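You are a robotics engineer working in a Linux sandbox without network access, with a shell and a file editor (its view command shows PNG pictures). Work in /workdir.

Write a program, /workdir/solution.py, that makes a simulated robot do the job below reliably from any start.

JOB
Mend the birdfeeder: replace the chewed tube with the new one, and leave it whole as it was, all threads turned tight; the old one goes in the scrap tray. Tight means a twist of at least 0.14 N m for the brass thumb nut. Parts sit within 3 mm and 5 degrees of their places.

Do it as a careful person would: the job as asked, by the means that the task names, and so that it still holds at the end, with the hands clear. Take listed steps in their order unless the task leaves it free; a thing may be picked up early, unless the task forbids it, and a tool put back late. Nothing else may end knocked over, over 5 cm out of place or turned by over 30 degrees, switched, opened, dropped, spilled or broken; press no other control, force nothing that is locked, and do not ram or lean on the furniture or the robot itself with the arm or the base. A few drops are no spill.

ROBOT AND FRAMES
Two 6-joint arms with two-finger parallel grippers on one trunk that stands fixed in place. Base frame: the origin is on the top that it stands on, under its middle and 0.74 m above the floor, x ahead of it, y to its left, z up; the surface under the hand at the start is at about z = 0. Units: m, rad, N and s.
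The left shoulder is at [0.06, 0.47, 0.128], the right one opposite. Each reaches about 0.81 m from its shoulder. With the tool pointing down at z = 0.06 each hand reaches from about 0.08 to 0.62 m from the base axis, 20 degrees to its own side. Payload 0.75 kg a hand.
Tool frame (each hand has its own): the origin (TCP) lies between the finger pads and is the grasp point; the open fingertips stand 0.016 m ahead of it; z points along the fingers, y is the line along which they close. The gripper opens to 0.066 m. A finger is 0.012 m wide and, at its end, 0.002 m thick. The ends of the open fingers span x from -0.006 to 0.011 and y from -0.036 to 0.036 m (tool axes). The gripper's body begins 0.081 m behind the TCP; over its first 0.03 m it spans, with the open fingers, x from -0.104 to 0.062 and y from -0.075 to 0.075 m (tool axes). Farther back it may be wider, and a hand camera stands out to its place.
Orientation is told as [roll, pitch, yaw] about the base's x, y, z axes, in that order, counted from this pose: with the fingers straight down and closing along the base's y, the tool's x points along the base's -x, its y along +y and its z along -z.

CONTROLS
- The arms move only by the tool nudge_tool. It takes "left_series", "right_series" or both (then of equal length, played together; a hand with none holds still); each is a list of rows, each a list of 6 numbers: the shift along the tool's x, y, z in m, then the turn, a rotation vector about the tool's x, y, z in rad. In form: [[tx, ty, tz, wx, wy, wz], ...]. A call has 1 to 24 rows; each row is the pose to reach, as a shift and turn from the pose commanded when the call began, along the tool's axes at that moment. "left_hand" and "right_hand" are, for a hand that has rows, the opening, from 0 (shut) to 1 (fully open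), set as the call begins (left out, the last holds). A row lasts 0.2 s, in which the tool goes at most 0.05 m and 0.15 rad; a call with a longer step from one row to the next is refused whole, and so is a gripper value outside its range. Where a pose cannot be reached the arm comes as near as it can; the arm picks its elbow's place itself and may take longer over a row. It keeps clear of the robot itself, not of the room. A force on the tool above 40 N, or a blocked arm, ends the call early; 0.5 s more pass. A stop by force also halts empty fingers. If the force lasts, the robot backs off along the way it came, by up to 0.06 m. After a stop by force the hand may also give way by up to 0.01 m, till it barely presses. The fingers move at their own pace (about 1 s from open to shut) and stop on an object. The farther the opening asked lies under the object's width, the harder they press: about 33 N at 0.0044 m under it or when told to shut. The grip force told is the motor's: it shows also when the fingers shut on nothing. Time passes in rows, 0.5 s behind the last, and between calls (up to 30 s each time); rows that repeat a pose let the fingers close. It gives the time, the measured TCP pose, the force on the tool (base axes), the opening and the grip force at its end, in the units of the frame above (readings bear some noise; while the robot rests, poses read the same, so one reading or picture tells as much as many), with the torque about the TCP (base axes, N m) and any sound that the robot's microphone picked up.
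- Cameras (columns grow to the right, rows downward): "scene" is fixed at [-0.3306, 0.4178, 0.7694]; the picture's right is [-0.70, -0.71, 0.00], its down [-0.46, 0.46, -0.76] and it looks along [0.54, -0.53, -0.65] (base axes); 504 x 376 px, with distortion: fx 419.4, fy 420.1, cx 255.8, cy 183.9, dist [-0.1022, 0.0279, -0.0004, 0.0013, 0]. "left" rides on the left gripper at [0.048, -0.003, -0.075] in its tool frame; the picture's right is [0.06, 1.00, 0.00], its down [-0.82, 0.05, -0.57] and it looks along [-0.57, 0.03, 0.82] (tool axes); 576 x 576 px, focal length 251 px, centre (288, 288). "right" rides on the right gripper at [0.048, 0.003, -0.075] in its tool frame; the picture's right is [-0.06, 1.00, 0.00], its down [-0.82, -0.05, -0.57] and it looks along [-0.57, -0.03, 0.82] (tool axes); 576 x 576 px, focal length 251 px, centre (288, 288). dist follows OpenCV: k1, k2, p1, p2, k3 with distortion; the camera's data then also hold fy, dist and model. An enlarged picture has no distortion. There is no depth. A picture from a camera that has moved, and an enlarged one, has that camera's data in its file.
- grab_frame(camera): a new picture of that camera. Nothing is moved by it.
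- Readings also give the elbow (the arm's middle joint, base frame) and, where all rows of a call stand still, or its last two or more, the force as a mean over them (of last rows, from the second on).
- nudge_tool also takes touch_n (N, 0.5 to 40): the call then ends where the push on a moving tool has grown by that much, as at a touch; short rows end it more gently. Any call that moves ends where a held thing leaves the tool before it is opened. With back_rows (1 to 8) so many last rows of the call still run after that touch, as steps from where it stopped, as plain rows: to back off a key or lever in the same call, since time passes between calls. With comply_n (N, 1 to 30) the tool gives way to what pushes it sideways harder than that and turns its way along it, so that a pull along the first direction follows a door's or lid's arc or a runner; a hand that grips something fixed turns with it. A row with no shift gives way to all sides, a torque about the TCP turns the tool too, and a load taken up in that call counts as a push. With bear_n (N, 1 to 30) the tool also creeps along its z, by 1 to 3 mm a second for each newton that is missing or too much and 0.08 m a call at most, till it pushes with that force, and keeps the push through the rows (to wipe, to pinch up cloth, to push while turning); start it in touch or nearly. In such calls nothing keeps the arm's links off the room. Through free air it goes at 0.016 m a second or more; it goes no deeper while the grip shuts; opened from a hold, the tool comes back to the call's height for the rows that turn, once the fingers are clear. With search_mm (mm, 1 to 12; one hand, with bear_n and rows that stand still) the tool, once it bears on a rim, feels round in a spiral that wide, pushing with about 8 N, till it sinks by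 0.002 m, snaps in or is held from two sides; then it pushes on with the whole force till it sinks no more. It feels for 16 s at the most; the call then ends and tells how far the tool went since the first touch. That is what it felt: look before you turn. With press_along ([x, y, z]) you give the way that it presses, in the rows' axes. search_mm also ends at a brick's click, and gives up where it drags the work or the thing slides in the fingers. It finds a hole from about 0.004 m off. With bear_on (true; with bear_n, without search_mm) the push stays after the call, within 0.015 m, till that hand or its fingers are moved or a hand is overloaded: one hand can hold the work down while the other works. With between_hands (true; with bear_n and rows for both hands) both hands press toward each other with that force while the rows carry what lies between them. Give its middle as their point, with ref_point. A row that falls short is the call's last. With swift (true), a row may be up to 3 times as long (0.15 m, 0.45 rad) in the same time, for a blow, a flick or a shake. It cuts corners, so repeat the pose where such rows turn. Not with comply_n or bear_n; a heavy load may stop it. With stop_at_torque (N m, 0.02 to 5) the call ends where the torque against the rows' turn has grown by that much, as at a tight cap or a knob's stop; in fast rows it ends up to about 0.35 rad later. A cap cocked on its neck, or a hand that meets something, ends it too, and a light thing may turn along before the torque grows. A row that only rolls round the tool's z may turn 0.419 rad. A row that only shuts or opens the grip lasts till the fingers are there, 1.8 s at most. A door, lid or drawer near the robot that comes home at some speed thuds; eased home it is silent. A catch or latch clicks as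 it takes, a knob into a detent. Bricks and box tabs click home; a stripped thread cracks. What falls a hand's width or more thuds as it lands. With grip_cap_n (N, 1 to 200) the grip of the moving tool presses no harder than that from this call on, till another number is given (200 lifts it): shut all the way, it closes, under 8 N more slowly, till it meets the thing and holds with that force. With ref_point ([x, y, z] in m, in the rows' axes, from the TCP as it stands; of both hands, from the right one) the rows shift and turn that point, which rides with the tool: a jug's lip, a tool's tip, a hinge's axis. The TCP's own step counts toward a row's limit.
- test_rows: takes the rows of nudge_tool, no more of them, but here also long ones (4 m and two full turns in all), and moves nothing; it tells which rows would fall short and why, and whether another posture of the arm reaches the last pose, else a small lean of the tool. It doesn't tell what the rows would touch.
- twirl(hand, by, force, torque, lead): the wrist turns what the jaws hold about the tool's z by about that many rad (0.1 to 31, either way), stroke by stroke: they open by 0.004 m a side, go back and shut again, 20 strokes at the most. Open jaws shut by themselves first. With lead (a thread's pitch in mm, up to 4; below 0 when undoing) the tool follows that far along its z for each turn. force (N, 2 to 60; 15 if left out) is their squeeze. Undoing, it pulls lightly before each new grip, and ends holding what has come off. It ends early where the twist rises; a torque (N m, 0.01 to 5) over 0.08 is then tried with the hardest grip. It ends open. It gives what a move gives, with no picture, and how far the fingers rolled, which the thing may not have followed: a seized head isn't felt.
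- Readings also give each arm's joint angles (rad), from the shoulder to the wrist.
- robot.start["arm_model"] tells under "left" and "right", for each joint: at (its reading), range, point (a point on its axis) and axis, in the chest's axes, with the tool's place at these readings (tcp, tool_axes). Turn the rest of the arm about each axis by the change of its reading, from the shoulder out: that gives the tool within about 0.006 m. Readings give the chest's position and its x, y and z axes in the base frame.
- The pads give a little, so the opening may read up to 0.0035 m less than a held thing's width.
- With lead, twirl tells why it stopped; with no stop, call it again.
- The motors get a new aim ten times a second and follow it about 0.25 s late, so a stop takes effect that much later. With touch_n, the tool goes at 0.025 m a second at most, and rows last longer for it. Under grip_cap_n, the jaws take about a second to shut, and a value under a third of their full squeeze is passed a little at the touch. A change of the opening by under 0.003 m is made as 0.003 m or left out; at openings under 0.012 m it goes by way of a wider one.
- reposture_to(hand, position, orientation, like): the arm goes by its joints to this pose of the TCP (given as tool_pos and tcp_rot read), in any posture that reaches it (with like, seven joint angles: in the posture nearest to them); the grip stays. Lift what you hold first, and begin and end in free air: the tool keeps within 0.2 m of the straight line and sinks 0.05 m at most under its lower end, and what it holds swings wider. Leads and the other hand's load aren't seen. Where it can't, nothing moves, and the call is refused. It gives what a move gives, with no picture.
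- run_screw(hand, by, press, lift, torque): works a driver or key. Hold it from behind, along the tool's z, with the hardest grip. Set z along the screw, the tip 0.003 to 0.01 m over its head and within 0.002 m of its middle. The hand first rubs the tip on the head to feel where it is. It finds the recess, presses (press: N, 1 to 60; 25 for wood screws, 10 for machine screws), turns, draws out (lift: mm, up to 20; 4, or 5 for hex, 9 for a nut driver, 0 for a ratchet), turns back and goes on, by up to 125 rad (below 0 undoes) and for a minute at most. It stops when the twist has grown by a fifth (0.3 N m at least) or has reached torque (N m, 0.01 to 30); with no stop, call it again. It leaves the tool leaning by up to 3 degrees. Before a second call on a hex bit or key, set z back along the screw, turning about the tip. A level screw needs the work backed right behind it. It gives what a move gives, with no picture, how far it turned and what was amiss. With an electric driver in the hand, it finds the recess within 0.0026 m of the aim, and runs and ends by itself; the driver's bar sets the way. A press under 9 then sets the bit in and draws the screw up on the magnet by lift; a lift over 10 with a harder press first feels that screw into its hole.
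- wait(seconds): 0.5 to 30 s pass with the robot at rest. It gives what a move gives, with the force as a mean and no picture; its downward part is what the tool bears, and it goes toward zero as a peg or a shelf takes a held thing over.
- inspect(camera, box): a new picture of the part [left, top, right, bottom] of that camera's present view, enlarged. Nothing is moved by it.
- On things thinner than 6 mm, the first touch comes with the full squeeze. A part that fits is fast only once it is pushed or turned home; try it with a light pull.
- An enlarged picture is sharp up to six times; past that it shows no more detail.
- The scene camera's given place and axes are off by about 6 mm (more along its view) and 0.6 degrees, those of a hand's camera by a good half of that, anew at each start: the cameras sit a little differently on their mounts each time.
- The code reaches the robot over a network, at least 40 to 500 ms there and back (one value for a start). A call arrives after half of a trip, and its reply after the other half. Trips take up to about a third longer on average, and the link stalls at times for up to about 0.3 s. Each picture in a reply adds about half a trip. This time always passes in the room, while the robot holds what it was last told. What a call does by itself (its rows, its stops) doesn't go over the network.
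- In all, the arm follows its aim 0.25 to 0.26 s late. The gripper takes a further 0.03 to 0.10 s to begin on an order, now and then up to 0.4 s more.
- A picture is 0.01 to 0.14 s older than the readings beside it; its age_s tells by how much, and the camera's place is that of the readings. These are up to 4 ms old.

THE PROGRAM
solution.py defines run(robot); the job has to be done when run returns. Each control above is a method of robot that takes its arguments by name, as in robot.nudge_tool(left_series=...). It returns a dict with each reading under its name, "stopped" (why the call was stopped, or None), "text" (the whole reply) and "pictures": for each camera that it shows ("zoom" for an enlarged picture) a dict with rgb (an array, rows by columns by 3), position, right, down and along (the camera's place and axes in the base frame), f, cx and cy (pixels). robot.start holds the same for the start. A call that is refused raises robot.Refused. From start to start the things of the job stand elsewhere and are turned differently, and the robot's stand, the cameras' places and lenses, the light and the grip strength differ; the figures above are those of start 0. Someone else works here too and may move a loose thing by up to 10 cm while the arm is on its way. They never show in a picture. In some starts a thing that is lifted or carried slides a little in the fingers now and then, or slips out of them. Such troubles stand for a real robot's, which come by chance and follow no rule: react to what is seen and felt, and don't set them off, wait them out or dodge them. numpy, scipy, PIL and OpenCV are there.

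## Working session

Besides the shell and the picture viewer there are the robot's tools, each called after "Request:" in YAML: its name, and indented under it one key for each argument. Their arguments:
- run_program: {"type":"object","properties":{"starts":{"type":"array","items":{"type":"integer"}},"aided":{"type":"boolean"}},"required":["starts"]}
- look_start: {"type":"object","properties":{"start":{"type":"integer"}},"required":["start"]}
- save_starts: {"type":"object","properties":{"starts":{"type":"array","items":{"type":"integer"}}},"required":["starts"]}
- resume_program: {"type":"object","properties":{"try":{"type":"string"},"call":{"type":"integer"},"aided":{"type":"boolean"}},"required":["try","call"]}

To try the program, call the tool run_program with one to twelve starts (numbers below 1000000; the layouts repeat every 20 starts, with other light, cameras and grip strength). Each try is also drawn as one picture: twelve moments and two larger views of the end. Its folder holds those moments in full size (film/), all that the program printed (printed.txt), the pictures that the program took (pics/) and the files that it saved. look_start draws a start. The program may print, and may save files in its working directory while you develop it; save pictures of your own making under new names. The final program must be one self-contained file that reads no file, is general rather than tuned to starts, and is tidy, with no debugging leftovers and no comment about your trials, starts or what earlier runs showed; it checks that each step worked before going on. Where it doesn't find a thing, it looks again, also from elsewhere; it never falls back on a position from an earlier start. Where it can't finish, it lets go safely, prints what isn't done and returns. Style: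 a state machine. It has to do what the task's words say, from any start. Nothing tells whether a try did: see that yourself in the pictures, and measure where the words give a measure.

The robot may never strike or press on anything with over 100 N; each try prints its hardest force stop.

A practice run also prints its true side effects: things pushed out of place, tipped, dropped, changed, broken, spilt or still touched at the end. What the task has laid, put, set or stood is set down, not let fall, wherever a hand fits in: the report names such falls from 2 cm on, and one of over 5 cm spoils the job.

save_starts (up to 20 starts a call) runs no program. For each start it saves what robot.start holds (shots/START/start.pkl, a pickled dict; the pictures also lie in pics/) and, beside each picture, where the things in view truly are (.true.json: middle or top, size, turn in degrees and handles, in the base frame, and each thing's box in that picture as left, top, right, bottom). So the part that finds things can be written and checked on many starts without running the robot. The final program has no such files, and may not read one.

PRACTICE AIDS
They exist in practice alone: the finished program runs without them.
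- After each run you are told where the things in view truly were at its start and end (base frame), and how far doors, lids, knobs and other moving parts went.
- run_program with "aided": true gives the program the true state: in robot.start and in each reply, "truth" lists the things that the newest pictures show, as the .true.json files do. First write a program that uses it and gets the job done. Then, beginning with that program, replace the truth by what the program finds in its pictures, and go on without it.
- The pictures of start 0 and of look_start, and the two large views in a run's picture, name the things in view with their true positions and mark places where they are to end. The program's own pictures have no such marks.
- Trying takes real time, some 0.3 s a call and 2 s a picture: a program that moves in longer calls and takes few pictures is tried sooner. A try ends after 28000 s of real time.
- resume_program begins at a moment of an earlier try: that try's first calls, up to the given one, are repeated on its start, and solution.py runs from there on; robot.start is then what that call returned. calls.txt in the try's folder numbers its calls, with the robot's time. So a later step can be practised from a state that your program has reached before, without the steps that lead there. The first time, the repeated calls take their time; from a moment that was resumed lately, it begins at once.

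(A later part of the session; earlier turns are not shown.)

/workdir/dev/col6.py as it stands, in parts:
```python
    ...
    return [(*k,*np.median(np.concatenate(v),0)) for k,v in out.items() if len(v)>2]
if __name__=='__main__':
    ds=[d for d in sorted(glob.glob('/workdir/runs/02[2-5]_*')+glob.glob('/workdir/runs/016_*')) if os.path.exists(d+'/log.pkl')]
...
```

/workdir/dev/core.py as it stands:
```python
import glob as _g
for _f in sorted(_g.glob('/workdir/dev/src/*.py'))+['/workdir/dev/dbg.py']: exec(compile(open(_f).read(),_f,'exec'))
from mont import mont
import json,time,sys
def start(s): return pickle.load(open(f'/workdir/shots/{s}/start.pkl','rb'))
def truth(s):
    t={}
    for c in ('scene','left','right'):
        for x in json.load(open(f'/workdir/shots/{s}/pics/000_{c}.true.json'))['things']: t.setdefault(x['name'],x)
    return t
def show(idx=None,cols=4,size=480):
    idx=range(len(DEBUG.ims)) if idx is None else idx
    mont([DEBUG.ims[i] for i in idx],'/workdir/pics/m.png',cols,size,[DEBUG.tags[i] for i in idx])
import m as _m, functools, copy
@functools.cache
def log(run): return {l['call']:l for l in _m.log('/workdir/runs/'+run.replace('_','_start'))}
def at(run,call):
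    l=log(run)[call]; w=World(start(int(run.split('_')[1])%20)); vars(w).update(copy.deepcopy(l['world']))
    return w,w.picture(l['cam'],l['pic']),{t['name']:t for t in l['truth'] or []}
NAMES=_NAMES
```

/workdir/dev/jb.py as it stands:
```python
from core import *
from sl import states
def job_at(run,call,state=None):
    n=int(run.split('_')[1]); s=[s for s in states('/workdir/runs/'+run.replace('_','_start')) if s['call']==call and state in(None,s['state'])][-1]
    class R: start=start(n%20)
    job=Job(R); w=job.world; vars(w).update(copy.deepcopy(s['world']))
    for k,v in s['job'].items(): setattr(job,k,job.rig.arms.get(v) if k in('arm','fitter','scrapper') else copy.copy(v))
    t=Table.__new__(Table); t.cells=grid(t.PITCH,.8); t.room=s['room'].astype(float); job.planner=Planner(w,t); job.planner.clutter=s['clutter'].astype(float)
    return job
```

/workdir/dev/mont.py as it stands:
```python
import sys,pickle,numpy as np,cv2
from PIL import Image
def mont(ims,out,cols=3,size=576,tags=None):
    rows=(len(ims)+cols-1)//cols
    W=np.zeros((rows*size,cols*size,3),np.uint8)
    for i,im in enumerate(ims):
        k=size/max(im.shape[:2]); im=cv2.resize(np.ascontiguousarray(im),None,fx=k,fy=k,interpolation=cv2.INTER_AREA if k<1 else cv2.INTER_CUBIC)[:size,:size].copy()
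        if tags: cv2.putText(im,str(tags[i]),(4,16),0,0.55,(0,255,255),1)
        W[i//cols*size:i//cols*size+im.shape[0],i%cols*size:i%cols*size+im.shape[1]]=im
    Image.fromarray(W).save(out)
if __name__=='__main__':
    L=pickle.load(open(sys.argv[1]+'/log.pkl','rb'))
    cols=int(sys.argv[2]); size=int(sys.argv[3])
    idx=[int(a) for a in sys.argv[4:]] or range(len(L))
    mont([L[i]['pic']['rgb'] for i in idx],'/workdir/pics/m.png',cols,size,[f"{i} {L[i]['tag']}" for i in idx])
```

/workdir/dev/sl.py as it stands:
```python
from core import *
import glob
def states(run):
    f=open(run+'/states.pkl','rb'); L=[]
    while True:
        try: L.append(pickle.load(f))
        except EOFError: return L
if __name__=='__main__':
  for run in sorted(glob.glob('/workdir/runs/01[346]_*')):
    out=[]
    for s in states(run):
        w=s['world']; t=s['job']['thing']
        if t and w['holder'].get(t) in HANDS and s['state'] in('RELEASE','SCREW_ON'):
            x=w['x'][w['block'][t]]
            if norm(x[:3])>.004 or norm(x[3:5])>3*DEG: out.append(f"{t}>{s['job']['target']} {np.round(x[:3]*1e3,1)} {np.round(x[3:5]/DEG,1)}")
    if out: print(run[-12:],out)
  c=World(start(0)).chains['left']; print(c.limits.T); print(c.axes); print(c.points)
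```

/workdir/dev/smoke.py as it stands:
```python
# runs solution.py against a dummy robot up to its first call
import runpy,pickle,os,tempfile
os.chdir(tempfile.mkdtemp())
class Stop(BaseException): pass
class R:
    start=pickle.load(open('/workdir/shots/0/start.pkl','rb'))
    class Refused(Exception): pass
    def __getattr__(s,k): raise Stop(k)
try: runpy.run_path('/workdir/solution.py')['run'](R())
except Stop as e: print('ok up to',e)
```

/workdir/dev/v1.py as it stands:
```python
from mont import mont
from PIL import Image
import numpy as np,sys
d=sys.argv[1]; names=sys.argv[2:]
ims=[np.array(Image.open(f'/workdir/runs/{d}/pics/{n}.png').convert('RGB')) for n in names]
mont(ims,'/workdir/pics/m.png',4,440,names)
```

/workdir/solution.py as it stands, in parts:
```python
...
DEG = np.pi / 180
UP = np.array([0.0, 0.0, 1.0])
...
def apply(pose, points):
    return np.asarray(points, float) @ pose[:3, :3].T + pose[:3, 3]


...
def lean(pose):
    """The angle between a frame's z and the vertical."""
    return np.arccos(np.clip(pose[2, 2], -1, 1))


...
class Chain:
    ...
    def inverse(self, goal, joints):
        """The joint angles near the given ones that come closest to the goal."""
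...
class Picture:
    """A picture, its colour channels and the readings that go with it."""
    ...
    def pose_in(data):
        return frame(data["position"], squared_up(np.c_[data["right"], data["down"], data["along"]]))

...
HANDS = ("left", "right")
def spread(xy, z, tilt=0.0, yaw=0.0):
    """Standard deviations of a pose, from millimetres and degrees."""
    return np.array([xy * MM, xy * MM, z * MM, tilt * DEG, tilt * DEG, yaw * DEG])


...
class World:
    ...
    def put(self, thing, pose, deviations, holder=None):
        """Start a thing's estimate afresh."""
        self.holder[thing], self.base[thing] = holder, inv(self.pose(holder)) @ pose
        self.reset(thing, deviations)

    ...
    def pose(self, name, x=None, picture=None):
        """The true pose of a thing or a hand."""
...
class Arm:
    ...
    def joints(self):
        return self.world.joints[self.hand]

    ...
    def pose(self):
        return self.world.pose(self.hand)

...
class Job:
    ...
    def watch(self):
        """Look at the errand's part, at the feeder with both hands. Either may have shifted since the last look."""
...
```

View /workdir/runs/029_start5363/film.png

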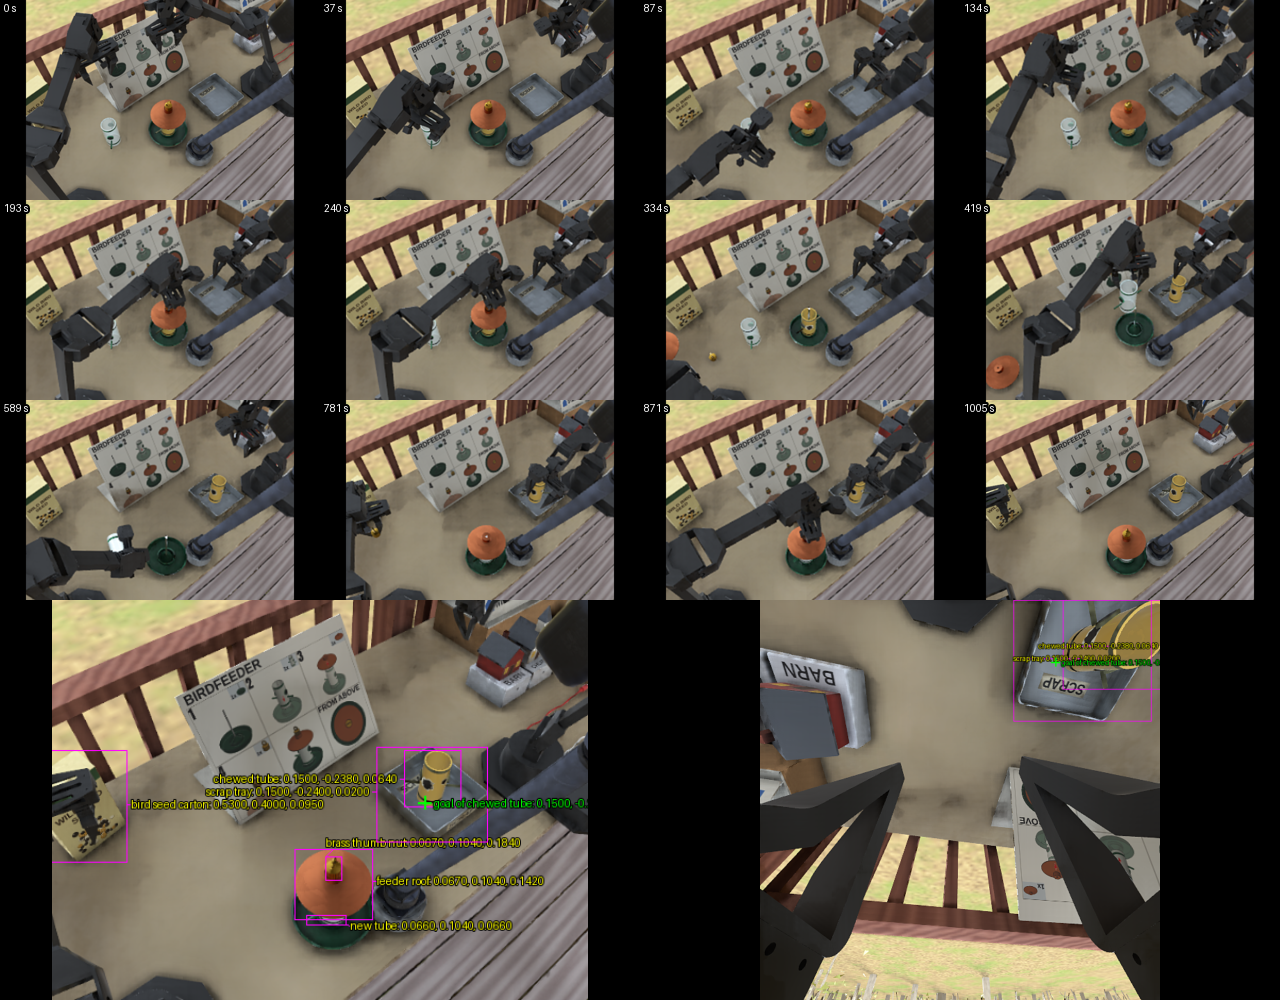

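```bash
cd /workdir/runs/029_start5363; awk '{printf "%s:%d%s ",$1,$2,substr($4,1,1)}' calls.txt | cut -d' ' -f205-330; ls pics | grep png | sed 's/.png//' | tr '\n' ' ' | cut -d' ' -f70-190; cd /workdir/dev; grep -v DEBUG src/50_robot.py
```

```text
205:398n 206:399i 207:402n 208:404n 209:405i 210:407n 211:411n 212:411i 213:412i 214:415n 215:419n 216:419i 217:419i 218:420i 219:421i 220:421i 221:422i 222:425n 223:426i 224:426i 225:427i 226:427i 227:431n 228:434n 229:437n 230:437i 231:437i 232:438i 233:439i 234:442n 235:445n 236:445i 237:446i 238:446i 239:447i 240:450n 241:451i 242:451i 243:452i 244:452i 245:455n 246:455i 247:456i 248:457i 249:457i 250:459n 251:463n 252:467n 253:468n 254:470n 255:471n 256:472n 257:474n 258:475n 259:476n 260:477n 261:479n 262:480n 263:481n 264:483n 265:484n 266:485n 267:486n 268:488n 269:489n 270:490n 271:491n 272:493n 273:495n 274:498n 275:502n 276:506n 277:506g 278:507g 279:507g 280:514i 281:521n 282:521i 283:528n 284:558i 285:565n 286:566i 287:573n 288:579n 289:579i 290:582n 291:582i 292:585n 293:588n 294:588i 295:591n 296:595n 297:597n 298:597i 299:602n 300:603i 301:607n 302:607i 303:609n 304:610n 305:611n 306:614n 307:614i 308:620n 309:620i 310:623n 311:623i 312:626n 313:629n 314:629i 315:631n 316:635n 317:636i 318:639n 319:644n 320:646n 321:646i 322:647i 323:647i 324:647i 325:651n 326:652i 327:652i 328:655n 329:655i 330:656i
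197_zoom 199_zoom 204_zoom 209_zoom 210_zoom 212_zoom 213_zoom 215_zoom 216_zoom 220_zoom 221_zoom 223_zoom 224_zoom 226_zoom 231_zoom 234_zoom 236_zoom 239_zoom 242_zoom 243_zoom 247_zoom 248_zoom 249_zoom 250_zoom 251_zoom 252_zoom 254_zoom 255_zoom 256_zoom 257_zoom 261_zoom 262_zoom 263_zoom 264_zoom 268_zoom 269_zoom 270_zoom 271_zoom 273_zoom 274_zoom 275_zoom 276_zoom 278_zoom 279_zoom 280_zoom 281_zoom 311_left 312_right 313_scene 314_zoom 316_zoom 318_zoom 321_zoom 324_zoom 326_zoom 330_zoom 334_zoom 336_zoom 338_zoom 343_zoom 346_zoom 348_zoom 351_zoom 354_zoom 358_zoom 359_zoom 360_zoom 361_zoom 363_zoom 364_zoom 367_zoom 368_zoom 370_zoom 371_zoom 375_zoom 376_zoom 379_zoom 381_zoom 384_zoom 394_left 395_right 396_scene 397_zoom 399_zoom 402_zoom 404_zoom 407_zoom 411_zoom 415_zoom 416_zoom 418_zoom 419_zoom 421_zoom 422_zoom 426_zoom 427_zoom 429_zoom 431_zoom 433_zoom 437_zoom 439_zoom 440_zoom 443_zoom 444_zoom 446_zoom 447_zoom 451_zoom 452_zoom 454_zoom 455_zoom 457_zoom 458_zoom 465_zoom 466_zoom 471_zoom 472_zoom 480_zoom 481_zoom 488_zoom 489_zoom 497_zoom


# ---------------------------------------------------------------- the robot

class Trouble(Exception):
    """A step did not work. The message tells what is wrong, the weight how much it counts toward giving up."""

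    weight = 1


class Blocked(Trouble):
    """The arm met something on its way."""

    weight = 4


class NotFound(Trouble):
    """A thing shows from none of the lookouts."""

    weight = 4


class Missing(Trouble):
    """A thing is not where it was."""

    def __init__(self, thing):
        super().__init__(f"the {NAMES[thing]} is not where it was")
        self.thing = thing


class Rig:
    """The robot's calls, with the readings and the pictures fed to the world."""

    def __init__(self, robot):
        self.robot, self.readings = robot, dict(robot.start)
        self.world = World(robot.start)
        self.whole = {camera: self.world.picture(camera, data) for camera, data in robot.start["pictures"].items()}
        self.arms = {hand: Arm(self, hand) for hand in HANDS}

    def call(self, control, **arguments):
        reply = getattr(self.robot, control)(**arguments)
        self.readings.update(reply)
        for hand in HANDS:
            if f"{hand}_tool_pos" in reply:
                chain = self.world.chains[hand]
                tool = frame(reply[f"{hand}_tool_pos"], hand_axes(*reply[f"{hand}_tcp_rot"][::-1]))
                self.world.joints[hand] = chain.inverse(tool, np.array(reply[f"{hand}_joint angles"])[chain.live])
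                self.world.gaps[hand] = reply[f"{hand}_finger_gap"]
        return reply

    def picture(self, camera, centre=None, radius=0.0):
        """A new picture: the whole view, or the part that shows the given ball."""
        if centre is None:
            return self.world.picture(camera, self.call("grab_frame", camera=camera)["pictures"][camera])
        whole = self.whole[camera]
        eye = self.world.camera(camera, picture=None if camera in HANDS else whole)
        ball = centre + radius * unit(np.mgrid[-1:2, -1:2, -1:2].reshape(3, -1).T)
        pixels = np.clip(whole.pixels(apply(inv(eye), ball)), 0, whole.size)
        half = np.minimum(max(np.ptp(pixels, axis=0).max(), whole.size.max() / 5), whole.size) / 2
        middle = np.clip((pixels.min(0) + pixels.max(0)) / 2, half, whole.size - half)
        box = [int(round(value)) for value in (*(middle - half), *(middle + half))]
        return self.world.picture(camera, self.call("inspect", camera=camera, box=box)["pictures"]["zoom"])


class Arm:
    """Moves one hand to true poses, through the arm's errors and the play that friction gives it."""

    def __init__(self, rig, hand):
        self.rig, self.world, self.hand = rig, rig.world, hand
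        self.chain = self.world.chains[hand]
        self.side = np.sign(self.chain.shoulder[1])
        self.aim = self.at_ease()

    @property
    def joints(self):
        return self.world.joints[self.hand]

    @property
    def pose(self):
        return self.world.pose(self.hand)

    @property
    def gap(self):
        return self.world.gaps[self.hand]

    @property
    def push(self):
        return self.rig.readings[f"{self.hand}_force"][2]

    @property
    def torque(self):
        return self.rig.readings[f"{self.hand}_ft_torque"][2]

    @property
    def rolled(self):
        return self.joints[5] * np.sign(self.chain.axes[5] @ self.chain.tool[:3, 2])

    def facing(self, position):
        """The hand's yaw at that place with the wrist unturned."""
        return heading(position[:2] - self.chain.shoulder[:2])

    def over(self, position, roll=0.0, tilt=0.0):
        """The pose at that place with the fingers tilted away from the shoulder and the wrist rolled."""
        return frame(position, hand_axes(self.facing(position), -tilt) @ turn(UP * roll))

    def wrist(self, pose):
        return apply(pose, (0, 0, -0.2)) - self.chain.shoulder

    def play_limits(self, joints):
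        """Where each joint rests, from its aim, after it has turned up and after it has turned down."""
        stretch = norm(self.wrist(self.chain.forward(joints)[0])[:2]) - 0.35
        return (1e-3 * np.array([-3, -0.7 + 25 * stretch, 1.5, -1.8, -4.5, -3.5]),
                1e-3 * np.array([1.1, 32 + 103 * stretch, 17, 2, 3, 3.2]))

    def at_ease(self, joints=None):
        """The motors' aim with which the joints rest at these readings and friction bears nothing."""
        joints = self.joints if joints is None else joints
        up, down = self.play_limits(joints)
        return joints - up - (down - up) * (0.5, 0.58, 0.55, 0.5, 0.5, 0.5)

    def joints_for(self, pose, near=None):
        """The readings at which the hand truly has this pose, or None if it is out of reach."""
        joints = self.chain.inverse(pose, self.joints if near is None else near)
        if norm(untwist(inv(pose) @ self.chain.forward(joints)[0])) > 5e-3:
            return None
        return joints - self.world.joint_error(self.hand, joints)

    def posture(self, pose):
        """The joint angles, with the forearm untwisted, that come closest to the pose."""
        plain = self.chain.rest * (1, 1, 1, 0, 1, 0)
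        plain[0] += self.chain.axes[0, 2] * (self.facing(pose[:3, 3]) - self.facing(self.chain.tool[:3, 3]))
        return self.chain.inverse(pose, plain)

    def reaches(self, pose):
        """Whether the hand can take the pose with some travel to spare in every joint."""
        joints = self.posture(pose)
        return (norm(untwist(inv(pose) @ self.chain.forward(joints)[0])) < 1e-3
                and abs(self.chain.limits - joints[:, None]).min() > 0.08)

    def path(self, *goals, step=0.03):
        """The joint readings along straight lines through the goals."""
        path, pose = [self.joints], self.pose
        for goal in goals:
            way = untwist(inv(pose) @ goal)
            count = int(max(norm(way[:3]) / step, norm(way[3:]) / 0.125)) + 1
            for i in range(count):
                path.append(self.joints_for(between(pose, goal, (i + 1) / count), path[-1]))
                if path[-1] is None:
                    raise Trouble(f"the {self.hand} hand cannot reach its goal")
            pose = goal
        return path[1:]

    def move(self, *goals, step=0.03, **options):
        self.follow(self.path(*goals, step=step), **options)

    def risen(self, height):
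        """The pose straight above at that height, or as near to it as the arm reaches."""
        poses = (raised(self.pose, rise) for rise in np.linspace(max(height - self.pose[2, 3], 0), 0, 8))
        return next((pose for pose in poses if self.reaches(pose)), self.pose)

    def travel(self, goal, height, **options):
        """Rise to that height, cross in front of the shoulder with the wrist turning the way it can, and sink."""
        first, last = self.risen(height), raised(goal, max(height - goal[2, 3], 0))
        postures = np.linspace(self.chain.inverse(first, self.joints), self.posture(last), 5)
        offsets = np.linspace(first[:3, 3], last[:3, 3], 5) - self.chain.shoulder
        offsets[:, 0] = np.maximum(offsets[:, 0], np.sqrt(np.maximum(0.18 ** 2 - offsets[:, 1] ** 2, 0)))
        crossing = [frame(self.chain.shoulder + offset, self.chain.forward(joints)[0][:3, :3])
                    for offset, joints in zip(offsets, postures)]
        self.move(first, *crossing[1:-1], last, goal, **options)

    def visit(self, goal, height):
        """Travel to the goal with open fingers, unless the hand is about there."""
        way = untwist(inv(self.pose) @ goal)
        if norm(way[:3]) > 0.015 or norm(way[3:]) > 0.04:
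            self.travel(goal, height, gap=WIDE_OPEN)

    def follow(self, path, gap=None, bear=False, **options):
        """Pass through these joint readings, taking up the play wherever a joint starts or turns round.

        The aim ends in the middle of the play, where the arm does not creep, unless it is to bear on.
        """
        reached, marks = self.joints, [self.aim]
        play = reached - self.aim
        for joints in path:
            going = abs(joints - reached) > 7e-4
            play = np.where(going, np.where(joints > reached, *self.play_limits(joints)), play)
            reached = np.where(going, joints, reached)
            marks.append(reached - play)
        if not bear:
            marks += marks[-1:] * min(len(path), 2) + [self.at_ease(reached)]
        aims = [self.chain.forward(marks[0])[0]]
        for mark in marks[1:]:
            last, aim = aims[-1], self.chain.forward(mark)[0]
            way = untwist(inv(last) @ aim)
            count = int(max(norm(way[:3]) / 0.048, norm(way[3:]) / 0.145)) + 1
            aims += [between(last, aim, (i + 1) / count) for i in range(count)]
        while len(aims) > 1:
            count = len(aims) - 1 if len(aims) <= 25 else min(24, len(aims) - 9)
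            stopped = self.rows([untwist(inv(aims[0]) @ aim) for aim in aims[1:count + 1]], gap, **options)
            if stopped:
                kind = Blocked if "force" in stopped or "blocked" in stopped else Trouble
                raise kind(f"the {self.hand} hand was stopped: {stopped}")
            aims = aims[count:]
        if not bear:
            if abs(self.joints - reached).max() > 0.12:
                self.aim = self.at_ease()
                raise Trouble(f"the {self.hand} hand fell short of its goal")
            self.aim += 0.4 * (self.at_ease() - self.aim)

    def ease(self):
        """Stop bearing on."""
        self.follow([])

    def run_up(self, joints):
        """Readings that have the hand straight above and, if possible, differ from these in every joint."""
        pose, points, axes = self.chain.forward(joints)
        sideways = np.cross(axes, pose[:3, 3] - points)[:, :2].T
        change = np.array([0, -0.03, -0.03, -0.033, 0, 0.03])
        change[[0, 4]] = np.clip(np.linalg.pinv(sideways[:, [0, 4]]) @ -sideways @ change, (0.012, 0.022), 0.09)
        if norm(sideways @ change) > 0.005:
            return self.chain.inverse(raised(pose, 0.02), joints)
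        return joints + change

    def settle(self, goal, tolerance, point=(0, 0, 0), tries=5):
        """Come down on the goal until that point of the tool's frame rests at its place.

        Joints that hardly turn stick and jump, so every joint is given a run-up. Tells whether it moved.
        """
        for attempt in range(tries):
            miss = apply(self.pose, point) - apply(goal, point)
            if norm(miss * (1, 1, 0.6)) < tolerance * 1.12 ** attempt and norm(untwist(inv(goal) @ self.pose)) < 0.04:
                return attempt > 0
            joints = self.path(goal)[-1]
            self.follow(list(np.linspace(self.run_up(joints), joints, 8)))
        return True

    def feel_down(self):
        """Sink in small steps till something bears the hand."""
        while self.pose[2, 3] > 0.025:
            height = self.pose[2, 3]
            self.move(raised(self.pose, -0.008), step=0.004, bear=True)
            if height - self.pose[2, 3] < 0.003:
                break
        self.ease()

    def rows(self, rows, gap=None, **options):
        """Play rows as they are."""
        if gap is not None:
            options[f"{self.hand}_hand"] = min(gap / WIDE_OPEN, 1.0)
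        options[f"{self.hand}_series"] = np.round(rows, 6).tolist()
        reply = self.rig.call("nudge_tool", **options)
        stopped = "out of reach" if "out of reach" in reply["text"] else reply["stopped"]
        start = self.chain.forward(self.aim)[0]
        for row in rows:
            self.aim = self.chain.inverse(start @ twist(row), self.aim)
        if stopped:
            self.aim = self.at_ease()
        return stopped

    def roll(self, angle, step=0.4, sink=0.0, **options):
        """Turn about the fingers' direction; a positive angle screws down."""
        count = int(abs(angle) / step) + 1
        return self.rows(np.outer(np.arange(1, count + 1) / count, (0, 0, sink, 0, 0, angle)), **options)

    def grip(self, gap):
        """Set the fingers, wait for them and give the opening they came to."""
        self.rows(np.zeros((2, 6)), gap, grip_cap_n=200)
        return self.gap
```

```bash
cd /workdir/dev; sed -i 's/,4,440,names/,4,400,names/' v1.py; python3 v1.py 029_start5363 242_zoom 243_zoom 247_zoom 248_zoom 254_zoom 255_zoom 261_zoom 262_zoom 268_zoom 269_zoom 273_zoom 274_zoom 278_zoom 279_zoom 311_left 313_scene
```

```text
(no output)
```

View /workdir/pics/m.png

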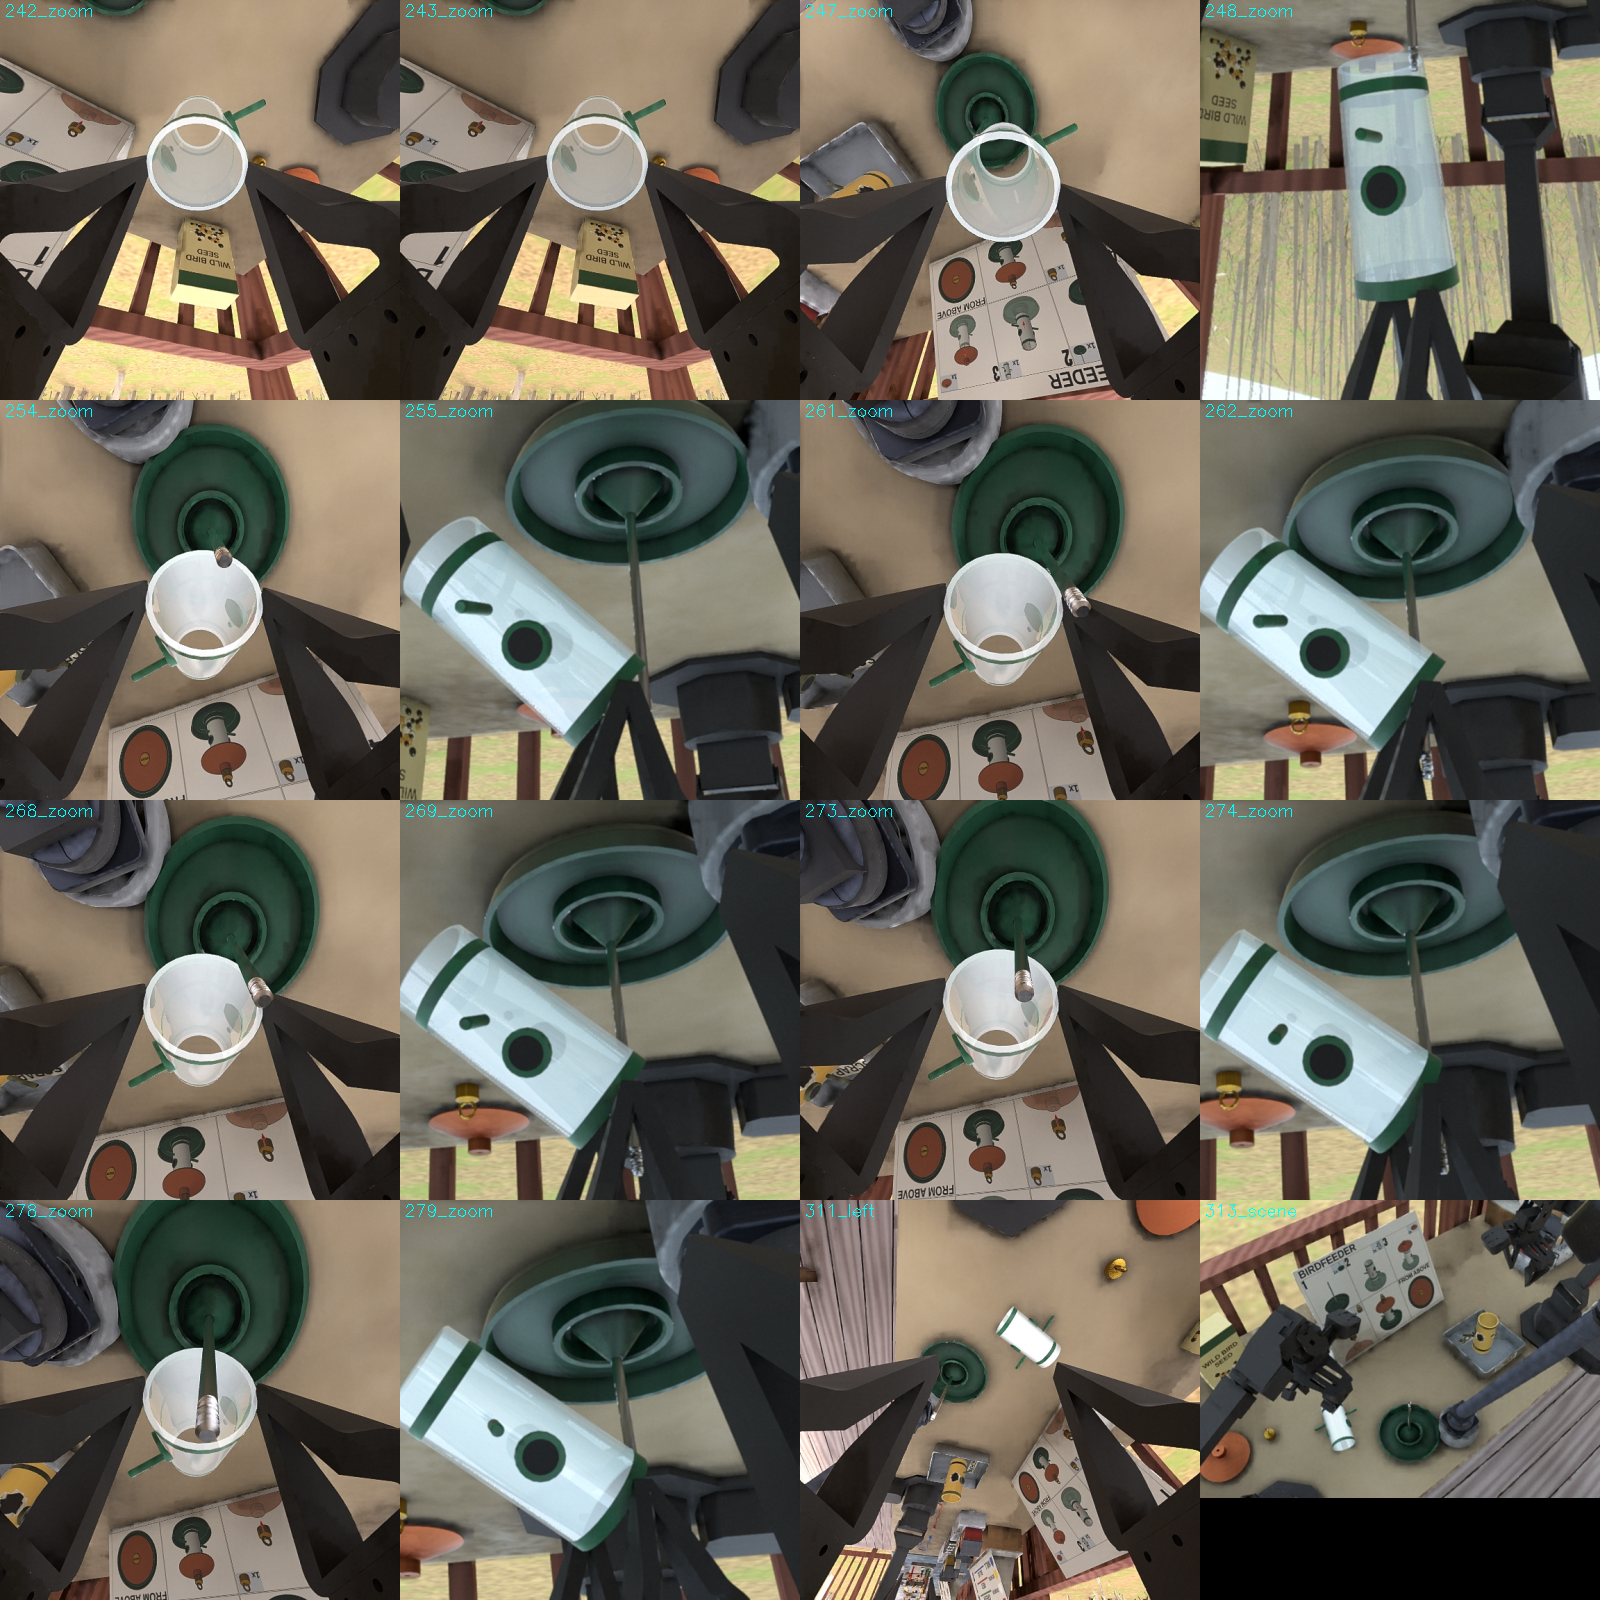

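```bash
cd /workdir/dev; cp ../solution.py /workdir/dev/final_v3.py; rm -rf src_v3; cp -r src src_v3; cat mk.sh e0.py n.sh; ./mk.sh e0.py; python3 smoke.py | tail -1; grep -v DEBUG src/57_plan.py
```

```text
#!/bin/bash
cat /workdir/dev/src/[1-5]*.py /workdir/dev/dbg.py /workdir/dev/$1 > /workdir/solution.py; python3 -m py_compile /workdir/solution.py && rm -rf /workdir/__pycache__

#!/bin/bash
# n.sh run from to [width]
sed "s/nudge_tool //; s/'left_series'/n/; s/'right_series'/n/; s/'grip_cap_n': 200, //; s/'\(left\|right\)_hand'/g/; s/, /,/g; s/  */ /g; s/'//g" /workdir/runs/${1/_/_start}/notes.txt | awk -v a=$2 -v b=$3 '/^#[0-9]/{n=substr($1,2)+0} n>=a&&n<=b' | cut -c1-${4:-140}
ok up to nudge_tool


# ---------------------------------------------------------------- choosing grasps and places

OVER_THE_ROD = 0.187
SPARE = 0.008
WRIST_REACH = 0.59
WRIST_SPAN = 0.6
HAND_BODY = np.array([[-0.11, -0.075, -0.23], [0.065, 0.075, -0.072]])
FINGER_FACES = np.array([[0, 0, 1], [0, 0, -1], [1, 0, 0.2], [-1, 0, 0.37], [0, 1, 0.42], [0, -1, 0.42]])


def rings(radius, heights):
    """Points on a cylinder."""
    angles, heights = np.meshgrid(np.arange(0, 360, 7.5) * DEG, heights)
    return np.dstack([radius * np.cos(angles), radius * np.sin(angles), heights]).reshape(-1, 3)


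def off_the_body(hand, points):
    """How far points are from the body of a hand at that pose."""
    local = apply(inv(hand), points)
    return np.maximum(HAND_BODY[0] - local, local - HAND_BODY[1]).max(-1)


def off_the_fingers(hand, points, part):
    """How far those points that do not pass between them are from the fingers, opened for the part."""
    local = apply(inv(hand), points)
    faces = np.r_[0.016, 0.072, 0.012, 0.009, [part.opening / 2 + 0.009] * 2]
    return (local[abs(local[:, 1]) > part.width / 3] @ FINGER_FACES.T - faces).max(1)


def aloft(thing, hand):
    """The hand's pose straight above, with the part high enough to pass over the rod."""
    part = PARTS[thing]
    return raised(hand, max(OVER_THE_ROD + part.height - apply(hand, part.pinch)[2], 0))


def rolled_by(pose):
    """How far a lying part's x has rolled out of the level."""
    return np.arctan2(pose[2, 0], pose[2, 1])


def grasps_of(thing, pose):
    """The poses, in a part's frame, in which a hand may hold it. The fingers close level."""
    part, spins, tilts = PARTS[thing], YAWS, range(0, 30 if thing == "nut" else 50, 10)
    if lying(pose):
        spins = [upright((0, 0), yaw=side * np.pi / 2 - rolled_by(pose)) for side in (1, -1)]
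        tilts = range(-130, 135, 5)
    return [frame(UP * part.height) @ spin @ frame(axes=hand_axes(0, -tilt * DEG)) @ inv(frame(part.pinch))
            for tilt in tilts for spin in spins]


class Planner:
    """Chooses grasps and parking places that leave the hand room."""

    def __init__(self, world, table):
        self.world, self.table = world, table
        self.clutter = table.cells[(table.room == 0) & (self.clearance(table.cells) > 0)]
        self.mishaps = []

    def clearance(self, cells, carried=None):
        """How far each cell is from the things that stand on the table."""
        return np.min([norm((cells - middle_of(thing, self.world.pose(thing)))[:, :2], axis=1) - SIZES[thing][0]
                       for thing in self.world.held_by(None) if thing != carried], 0)

    def obstacles(self, carried):
        """Points of the robot's trunk and shoulders, the dish and its rod, the tray and the other parts."""
        world, corner = self.world, np.array([0.09, 0.085, 0.04])
        points = [rings(0.04, np.arange(0, 0.5, 0.03)),
                  apply(world.pose("dish"), np.r_[rings(0.077, [0.022]), np.outer(np.arange(0.02, 0.18, 0.01), UP)]),
                  apply(world.pose("tray"), np.clip(rings(0.125, [0.04]), -corner, corner))]
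        points += [rings(0.095, (-0.1, -0.03, 0.04)) + chain.shoulder for chain in world.chains.values()]
        points += [apply(world.pose(thing), rings(radius, np.arange(high, low - 1, -15)) * MM)
                   for thing in world.holder if thing != carried for low, high, _, radius in SOLIDS[thing]]
        points += [apply(world.pose(thing), np.linspace((-61, 0, 47), (61, 0, 47), 25) * MM)
                   for thing in TUBES if thing != carried]
        return np.concatenate(points)

    def ranked(self, arm, thing, poses, roll=0.0, spare=SPARE):
        """The poses that the hand can take and rise from, the least awkward first: (effort, index)."""
        obstacles, efforts = self.obstacles(thing), {}
        # Wherever the table was not seen bare, something tall may stand.
        clutter = self.clutter[norm(self.clutter[:, :2] - poses[0][:2, 3], axis=1) < 0.28]
        columns = clutter[:, None] + np.outer((0.07, 0.145, 0.22), UP)
        corners = np.stack(np.meshgrid(*HAND_BODY.T), -1).reshape(-1, 3)
        for i, pose in enumerate(poses):
            wrist = arm.wrist(pose)
            if max(norm(wrist), norm(arm.wrist(aloft(thing, pose)))) > WRIST_REACH - spare:
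                continue
            room = min(off_the_body(pose, obstacles).min(), apply(pose, corners)[:, 2].min())
            finger_room = off_the_fingers(pose, obstacles, PARTS[thing]).min()
            if min(room + 0.005, finger_room + 0.008) < spare:
                continue
            slant, crowding = np.pi - lean(pose), np.clip(0.03 - off_the_body(pose, columns).min(1), 0, 0.04).sum()
            efforts[i] = (norm(untwist(inv(arm.over(pose[:3, 3], roll)) @ pose)[3:]) + slant * (4 + 2 * slant)
                          + 200 * max(0.025 - room, 0) + 600 * max(0.006 - finger_room, 0)
                          + 300 * max(abs(wrist + arm.chain.shoulder)[1] - WRIST_SPAN, 0) + (1 + 3 * slant) * crowding
                          + 1.5 * sum(norm((pose - mishap) * (1, 1, 1, 15)) < 0.8 for mishap in self.mishaps))
        for i in sorted(efforts, key=efforts.get):
            if arm.reaches(poses[i]) and arm.reaches(aloft(thing, poses[i])):
                yield efforts[i], i

    def grasp(self, arm, thing, goals):
        """The effort for the easiest grasp with which the part can also reach a goal, and that grasp or None."""
        pose = self.world.pose(thing)
        grasps, least, choice = grasps_of(thing, pose), np.inf, None
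        for taking, i in self.ranked(arm, thing, [pose @ grasp for grasp in grasps]):
            if taking >= least:
                break
            effort = taking + self.placing(arm, thing, grasps[i], goals)[0]
            if effort < least:
                least, choice = effort, grasps[i]
        return least, choice

    def placing(self, arm, thing, grasp, goals, roll=0.0, spare=SPARE):
        """The effort for the easiest of the goals for a part held so, and that goal or None."""
        for effort, i in self.ranked(arm, thing, [goal @ grasp for goal in goals], roll, spare):
            return effort, goals[i]
        return np.inf, None

    def parking(self, arm, thing):
        """A bare place within the arm's easy reach. The nut leaves one for the roof."""
        cells, room = self.table.cells, self.table.room
        outward = (cells - arm.chain.shoulder) * (1, 1, 0)
        stretch = norm(outward, axis=1)
        margin = np.min([room - 0.055, 2.5 * (self.clearance(cells, thing) - 0.08)]
                        + [norm(cells[:, :2] - mishap[:2, 3], axis=1) - 0.05 for mishap in self.mishaps], 0)
        usable = (abs(stretch - 0.31) < 0.11) & (cells[:, 0] > 0.12) & (abs(cells[:, 1]) < 0.57) & (margin > -0.02)
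        if not usable.any():
            raise Trouble(f"there is no room for the {NAMES[thing]}")
        cells, hands = cells[usable], (cells + 0.03 * unit(outward))[usable]
        margin = np.minimum(margin[usable], KDTree(self.clutter).query(hands)[0] / 2)
        merit = np.minimum(margin, 0.08) - 0.01 * abs(cells[:, 1]) - 0.3 * abs(stretch[usable] - 0.24)
        if thing == "nut" and self.world.holder["old"] == "dish":
            merit = np.minimum(merit, np.minimum(merit, 2.5 * (norm(cells[:, None] - cells, axis=2) - 0.1)).max(1))
        return cells[merit.argmax()]
```

Request:
run_program:
  starts: [5363,5565]
  aided: true

```text
start 5363: the program ran to its end; ended at 730 s after 399 calls; force stops 0; side effects: none; picture: runs/030_start5363/film.png
truly, at the start (base frame, m): new tube middle [0.252, 0.225, 0.06], turned 147.0 degrees; feeder roof middle [0.15, 0.03, 0.142], turned -90.0 degrees; brass thumb nut middle [0.15, 0.03, 0.184], turned -90.0 degrees; chewed tube middle [0.15, 0.03, 0.066], turned -90.0 degrees; scrap top [0.15, -0.24, 0.004], turned -90.0 degrees; feeder leaflet middle [0.454, -0.069, 0.133], turned -87.0 degrees; feeder dish middle [0.15, 0.03, 0.086], turned -90.0 degrees; scrap tray middle [0.15, -0.24, 0.02], turned -90.0 degrees; bird seed carton middle [0.53, 0.4, 0.095], turned -78.0 degrees
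truly, at the end (base frame, m): new tube middle [0.153, 0.027, 0.066], turned 88.0 degrees; feeder roof middle [0.152, 0.028, 0.142], turned -99.0 degrees; brass thumb nut middle [0.153, 0.028, 0.184], turned 135.0 degrees; chewed tube middle [0.151, -0.237, 0.064], turned -136.0 degrees; scrap top [0.15, -0.24, 0.004], turned -90.0 degrees; bird seed carton middle [0.53, 0.4, 0.095], turned -78.0 degrees; scrap tray middle [0.15, -0.24, 0.02], turned -90.0 degrees
   twists [0.22, 0.28, 0.23, 0.29, 0.31]
The thumb nut took a twist of 0.29 N m.
The feeder is mended.

start 5565: the program ran to its end; ended at 701 s after 405 calls; force stops 0; side effects: none; picture: runs/030_start5565/film.png
truly, at the start (base frame, m): new tube middle [0.212, 0.237, 0.06], turned 24.0 degrees; feeder roof middle [0.15, 0.03, 0.142], turned -90.0 degrees; brass thumb nut middle [0.15, 0.03, 0.184], turned -90.0 degrees; chewed tube middle [0.15, 0.03, 0.066], turned -90.0 degrees; scrap top [0.15, -0.24, 0.004], turned -90.0 degrees; feeder leaflet middle [0.464, -0.065, 0.133], turned -78.0 degrees; feeder dish middle [0.15, 0.03, 0.086], turned -90.0 degrees; scrap tray middle [0.15, -0.24, 0.02], turned -90.0 degrees; bird seed carton middle [0.53, 0.4, 0.095], turned -78.0 degrees
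truly, at the end (base frame, m): new tube middle [0.153, 0.028, 0.066], turned 88.0 degrees; feeder roof middle [0.152, 0.028, 0.142], turned -101.0 degrees; brass thumb nut middle [0.152, 0.028, 0.184], turned 147.0 degrees; chewed tube middle [0.153, -0.238, 0.064], turned -120.0 degrees; scrap top [0.15, -0.24, 0.004], turned -90.0 degrees; bird seed carton middle [0.53, 0.4, 0.095], turned -78.0 degrees; scrap tray middle [0.15, -0.24, 0.02], turned -90.0 degrees
   twists [0.17, 0.2, 0.23, 0.31, 0.31]
The thumb nut took a twist of 0.31 N m.
The feeder is mended.
```

```bash
cd /workdir/dev; cp final_v3.py ../solution.py; grep "^==" ../runs/030_start5363/notes.txt | grep " new " | cut -c1-150; cat > rr.py <<'E'
# replay recorded pictures of an unlogged run with the world of a logged one
from jb import *
from PIL import Image
def load(d,n):
    f=_g.glob(f'/workdir/runs/{d}/pics/{n:03d}_*.png')[0]; j=json.load(open(f[:-3]+'json')); j['rgb']=np.array(Image.open(f).convert('RGB')); return j
import glob as _g
def setup(w,cam,j):
    w.joints[cam]=w.chains[cam].inverse(Picture.pose_in(j)@inv(w.mounts[cam]),w.joints[cam])
def feed(job,d,ns,cams):
    w=job.world; Q={c:[] for c in cams}
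    for i,n in enumerate(ns):
        c=cams[i%len(cams)]; j=load(d,n); setup(w,c,j); Q[c].append(j)
    def picture(cam,*a): return w.picture(cam,Q[cam].pop(0) if len(Q[cam])>1 else Q[cam][0])
    job.rig.picture=picture
def tell(job,th='new'):
    w=job.world; P=w.pose(th); G=inv(w.pose('left'))@P
    print('   bottom',(P[:3,3]*1e3).round(1),'lean',round(lean(P)/DEG,1),'hand',(w.pose('left')[:3,3]*1e3).round(),'in hand top',(apply(G,UP*.103)*1e3).round(1),'axis',(np.degrees(G[:2,2])).round(1),'dish',(w.pose('dish')[:2,3]*1e3).round(1))
SEQ=[([242,243],['left']),([247,248,249,250],HANDS),([254,255,256,257],HANDS),([261,262,263,264],HANDS),([268,269,270,271],HANDS),([273,274,275,276],HANDS)]
if __name__=='__main__':
    c=[int(l.split(' c')[1].split()[0]) for l in open('/workdir/runs/030_start5363/notes.txt') if l.startswith('== LIFT new')][0]
    job=job_at('030_5363',c,'LIFT'); w=job.world; DEBUG.verbose=True
    w.put('new',w.pose('new'),spread(1.5,1,2,2),'left'); tell(job)
    for ns,cams in SEQ:
        feed(job,'029_start5363',ns,cams); print(ns)
        try: job.watch()
        except Trouble as e: print('  ',e)
        tell(job)
    show(range(min(12,len(DEBUG.ims))),4,400)
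E
python3 rr.py
```

```text
== REACH new >dish c203 t391 est [254.1 224.4  59.9] y-32 t0.0 dish [151.7  29. ] new:[252, 225, 60] y147.0 t0 dish:[151, 29, 86] y-90.0 t0
== GRASP new >dish c207 t399 est [254.2 224.6  59.7] y-33 t0.1 dish [151.7  29. ] new:[252, 225, 60] y147.0 t0 dish:[151, 29, 86] y-90.0 t0
== LIFT new >dish c211 t407 est [254.1 224.5  59.8] y-33 t0.1 dish [151.7  29. ] new:[253, 225, 60] y147.0 t0 dish:[151, 29, 86] y-90.0 t0
== CARRY new >dish c213 t412 est [253.9 224.6 246.1] y-33 t0.2 dish [151.7  29. ] new:[252, 224, 246] y147.0 t0 dish:[151, 29, 86] y-90.0 t0
== SEAT new >dish c217 t420 est [152.1  29.2 242.1] y-93 t0.2 dish [152.1  28.8] new:[150, 29, 242] y81.0 t0 dish:[151, 29, 86] y-90.0 t0
== RELEASE new >dish c229 t435 est [152.5  28.4  66. ] y-90 t0.1 dish [151.9  29.1] new:[151, 29, 66] y90.0 t0 dish:[151, 29, 86] y-90.0 t0
== CHOOSE new >dish c234 t441 est [152.6  28.   66. ] y-90 t0.0 dish [152.   28.8] new:[151, 28, 66] y90.0 t0 dish:[151, 29, 86] y-90.0 t0
   bottom [254.  224.5  -0.2] lean 0.1 hand [257. 223. 105.] in hand top [ 3.1 -0.8  1.9] axis [ 0.1 -0. ] dish [151.7  29. ]
[242, 243]
   match left 0 #0  new:0.33
   match left 1 #0  new:0.88
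   bottom [255.7 223.6 157.8] lean 0.3 hand [257. 225. 290.] in hand top [ 2.1 -0.2 29.4] axis [0.1 0.2] dish [151.7  29. ]
[247, 248, 249, 250]
   match left 2 #0  new:0.85 dish:0.11
   match left 3 #0  new:0.85
   match right 4 #0  new:0.60 dish:0.25
   match right 5 #0  new:0.64
   match left 6 #0  new:0.88 dish:0.97
   match right 7 #0  new:0.61 dish:0.50
   bottom [163.7  23.  161.3] lean 5.4 hand [156.  28. 293.] in hand top [ 0.7 -0.1 29.3] axis [4.8 0.6] dish [142.8   4.2]
[254, 255, 256, 257]
   match left 8 #0  new:0.45 dish:0.18
   match left 9 #0  new:0.55
   match right 10 #0  new:0.11 dish:0.14
   match right 11 #0  dish:0.13
   match left 12 #0  new:0.61 dish:0.92
   match right 13 #0  new:0.13 dish:0.37
   match right 14 #0  dish:0.88
   bottom [154.6   1.9  37.7] lean 4.1 hand [145.   4. 168.] in hand top [-4.8 -0.2 27.4] axis [8.4 0.1] dish [126.7  19.8]
[261, 262, 263, 264]
   match left 15 #0  new:0.49 dish:0.08
   match left 16 #0  new:0.50
   match right 17 #0  new:0.09 dish:0.11
   match right 18 #0  dish:0.23
   match left 19 #0  new:0.53 dish:0.13
   match left 20 #0  new:0.58
   match right 21 #0  new:0.11 dish:0.21
   match right 22 #0  dish:0.42
   the feeder dish is not where it was
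   bottom [126.1  17.6  22.6] lean 2.4 hand [122.  22. 152.] in hand top [-2.8 -0.3 26.5] axis [ 4.4 -0.1] dish [126.7  19.8]
[268, 269, 270, 271]
   match left 23 #0  new:0.52 dish:0.12
   match left 24 #0  new:0.50
   match right 25 #0  new:0.14 dish:0.19
   match right 26 #0  dish:0.15
   match left 27 #0  new:0.48 dish:0.11
   match left 28 #0  new:0.52
   match right 29 #0  new:0.11 dish:0.53
   match right 30 #0  dish:0.46
   bottom [118.9  56.8  22.1] lean 3.8 hand [113.  52. 152.] in hand top [-4.   0.4 26.5] axis [ 2.4 -5.2] dish [102.   43.1]
[273, 274, 275, 276]
   match left 31 #0  new:0.45
   bottom [115.3  75.1  22.5] lean 5.1 hand [102.  77. 152.] in hand top [-4.1  0.4 26.7] axis [ 2.5 -4.3] dish [102.   43.1]
```

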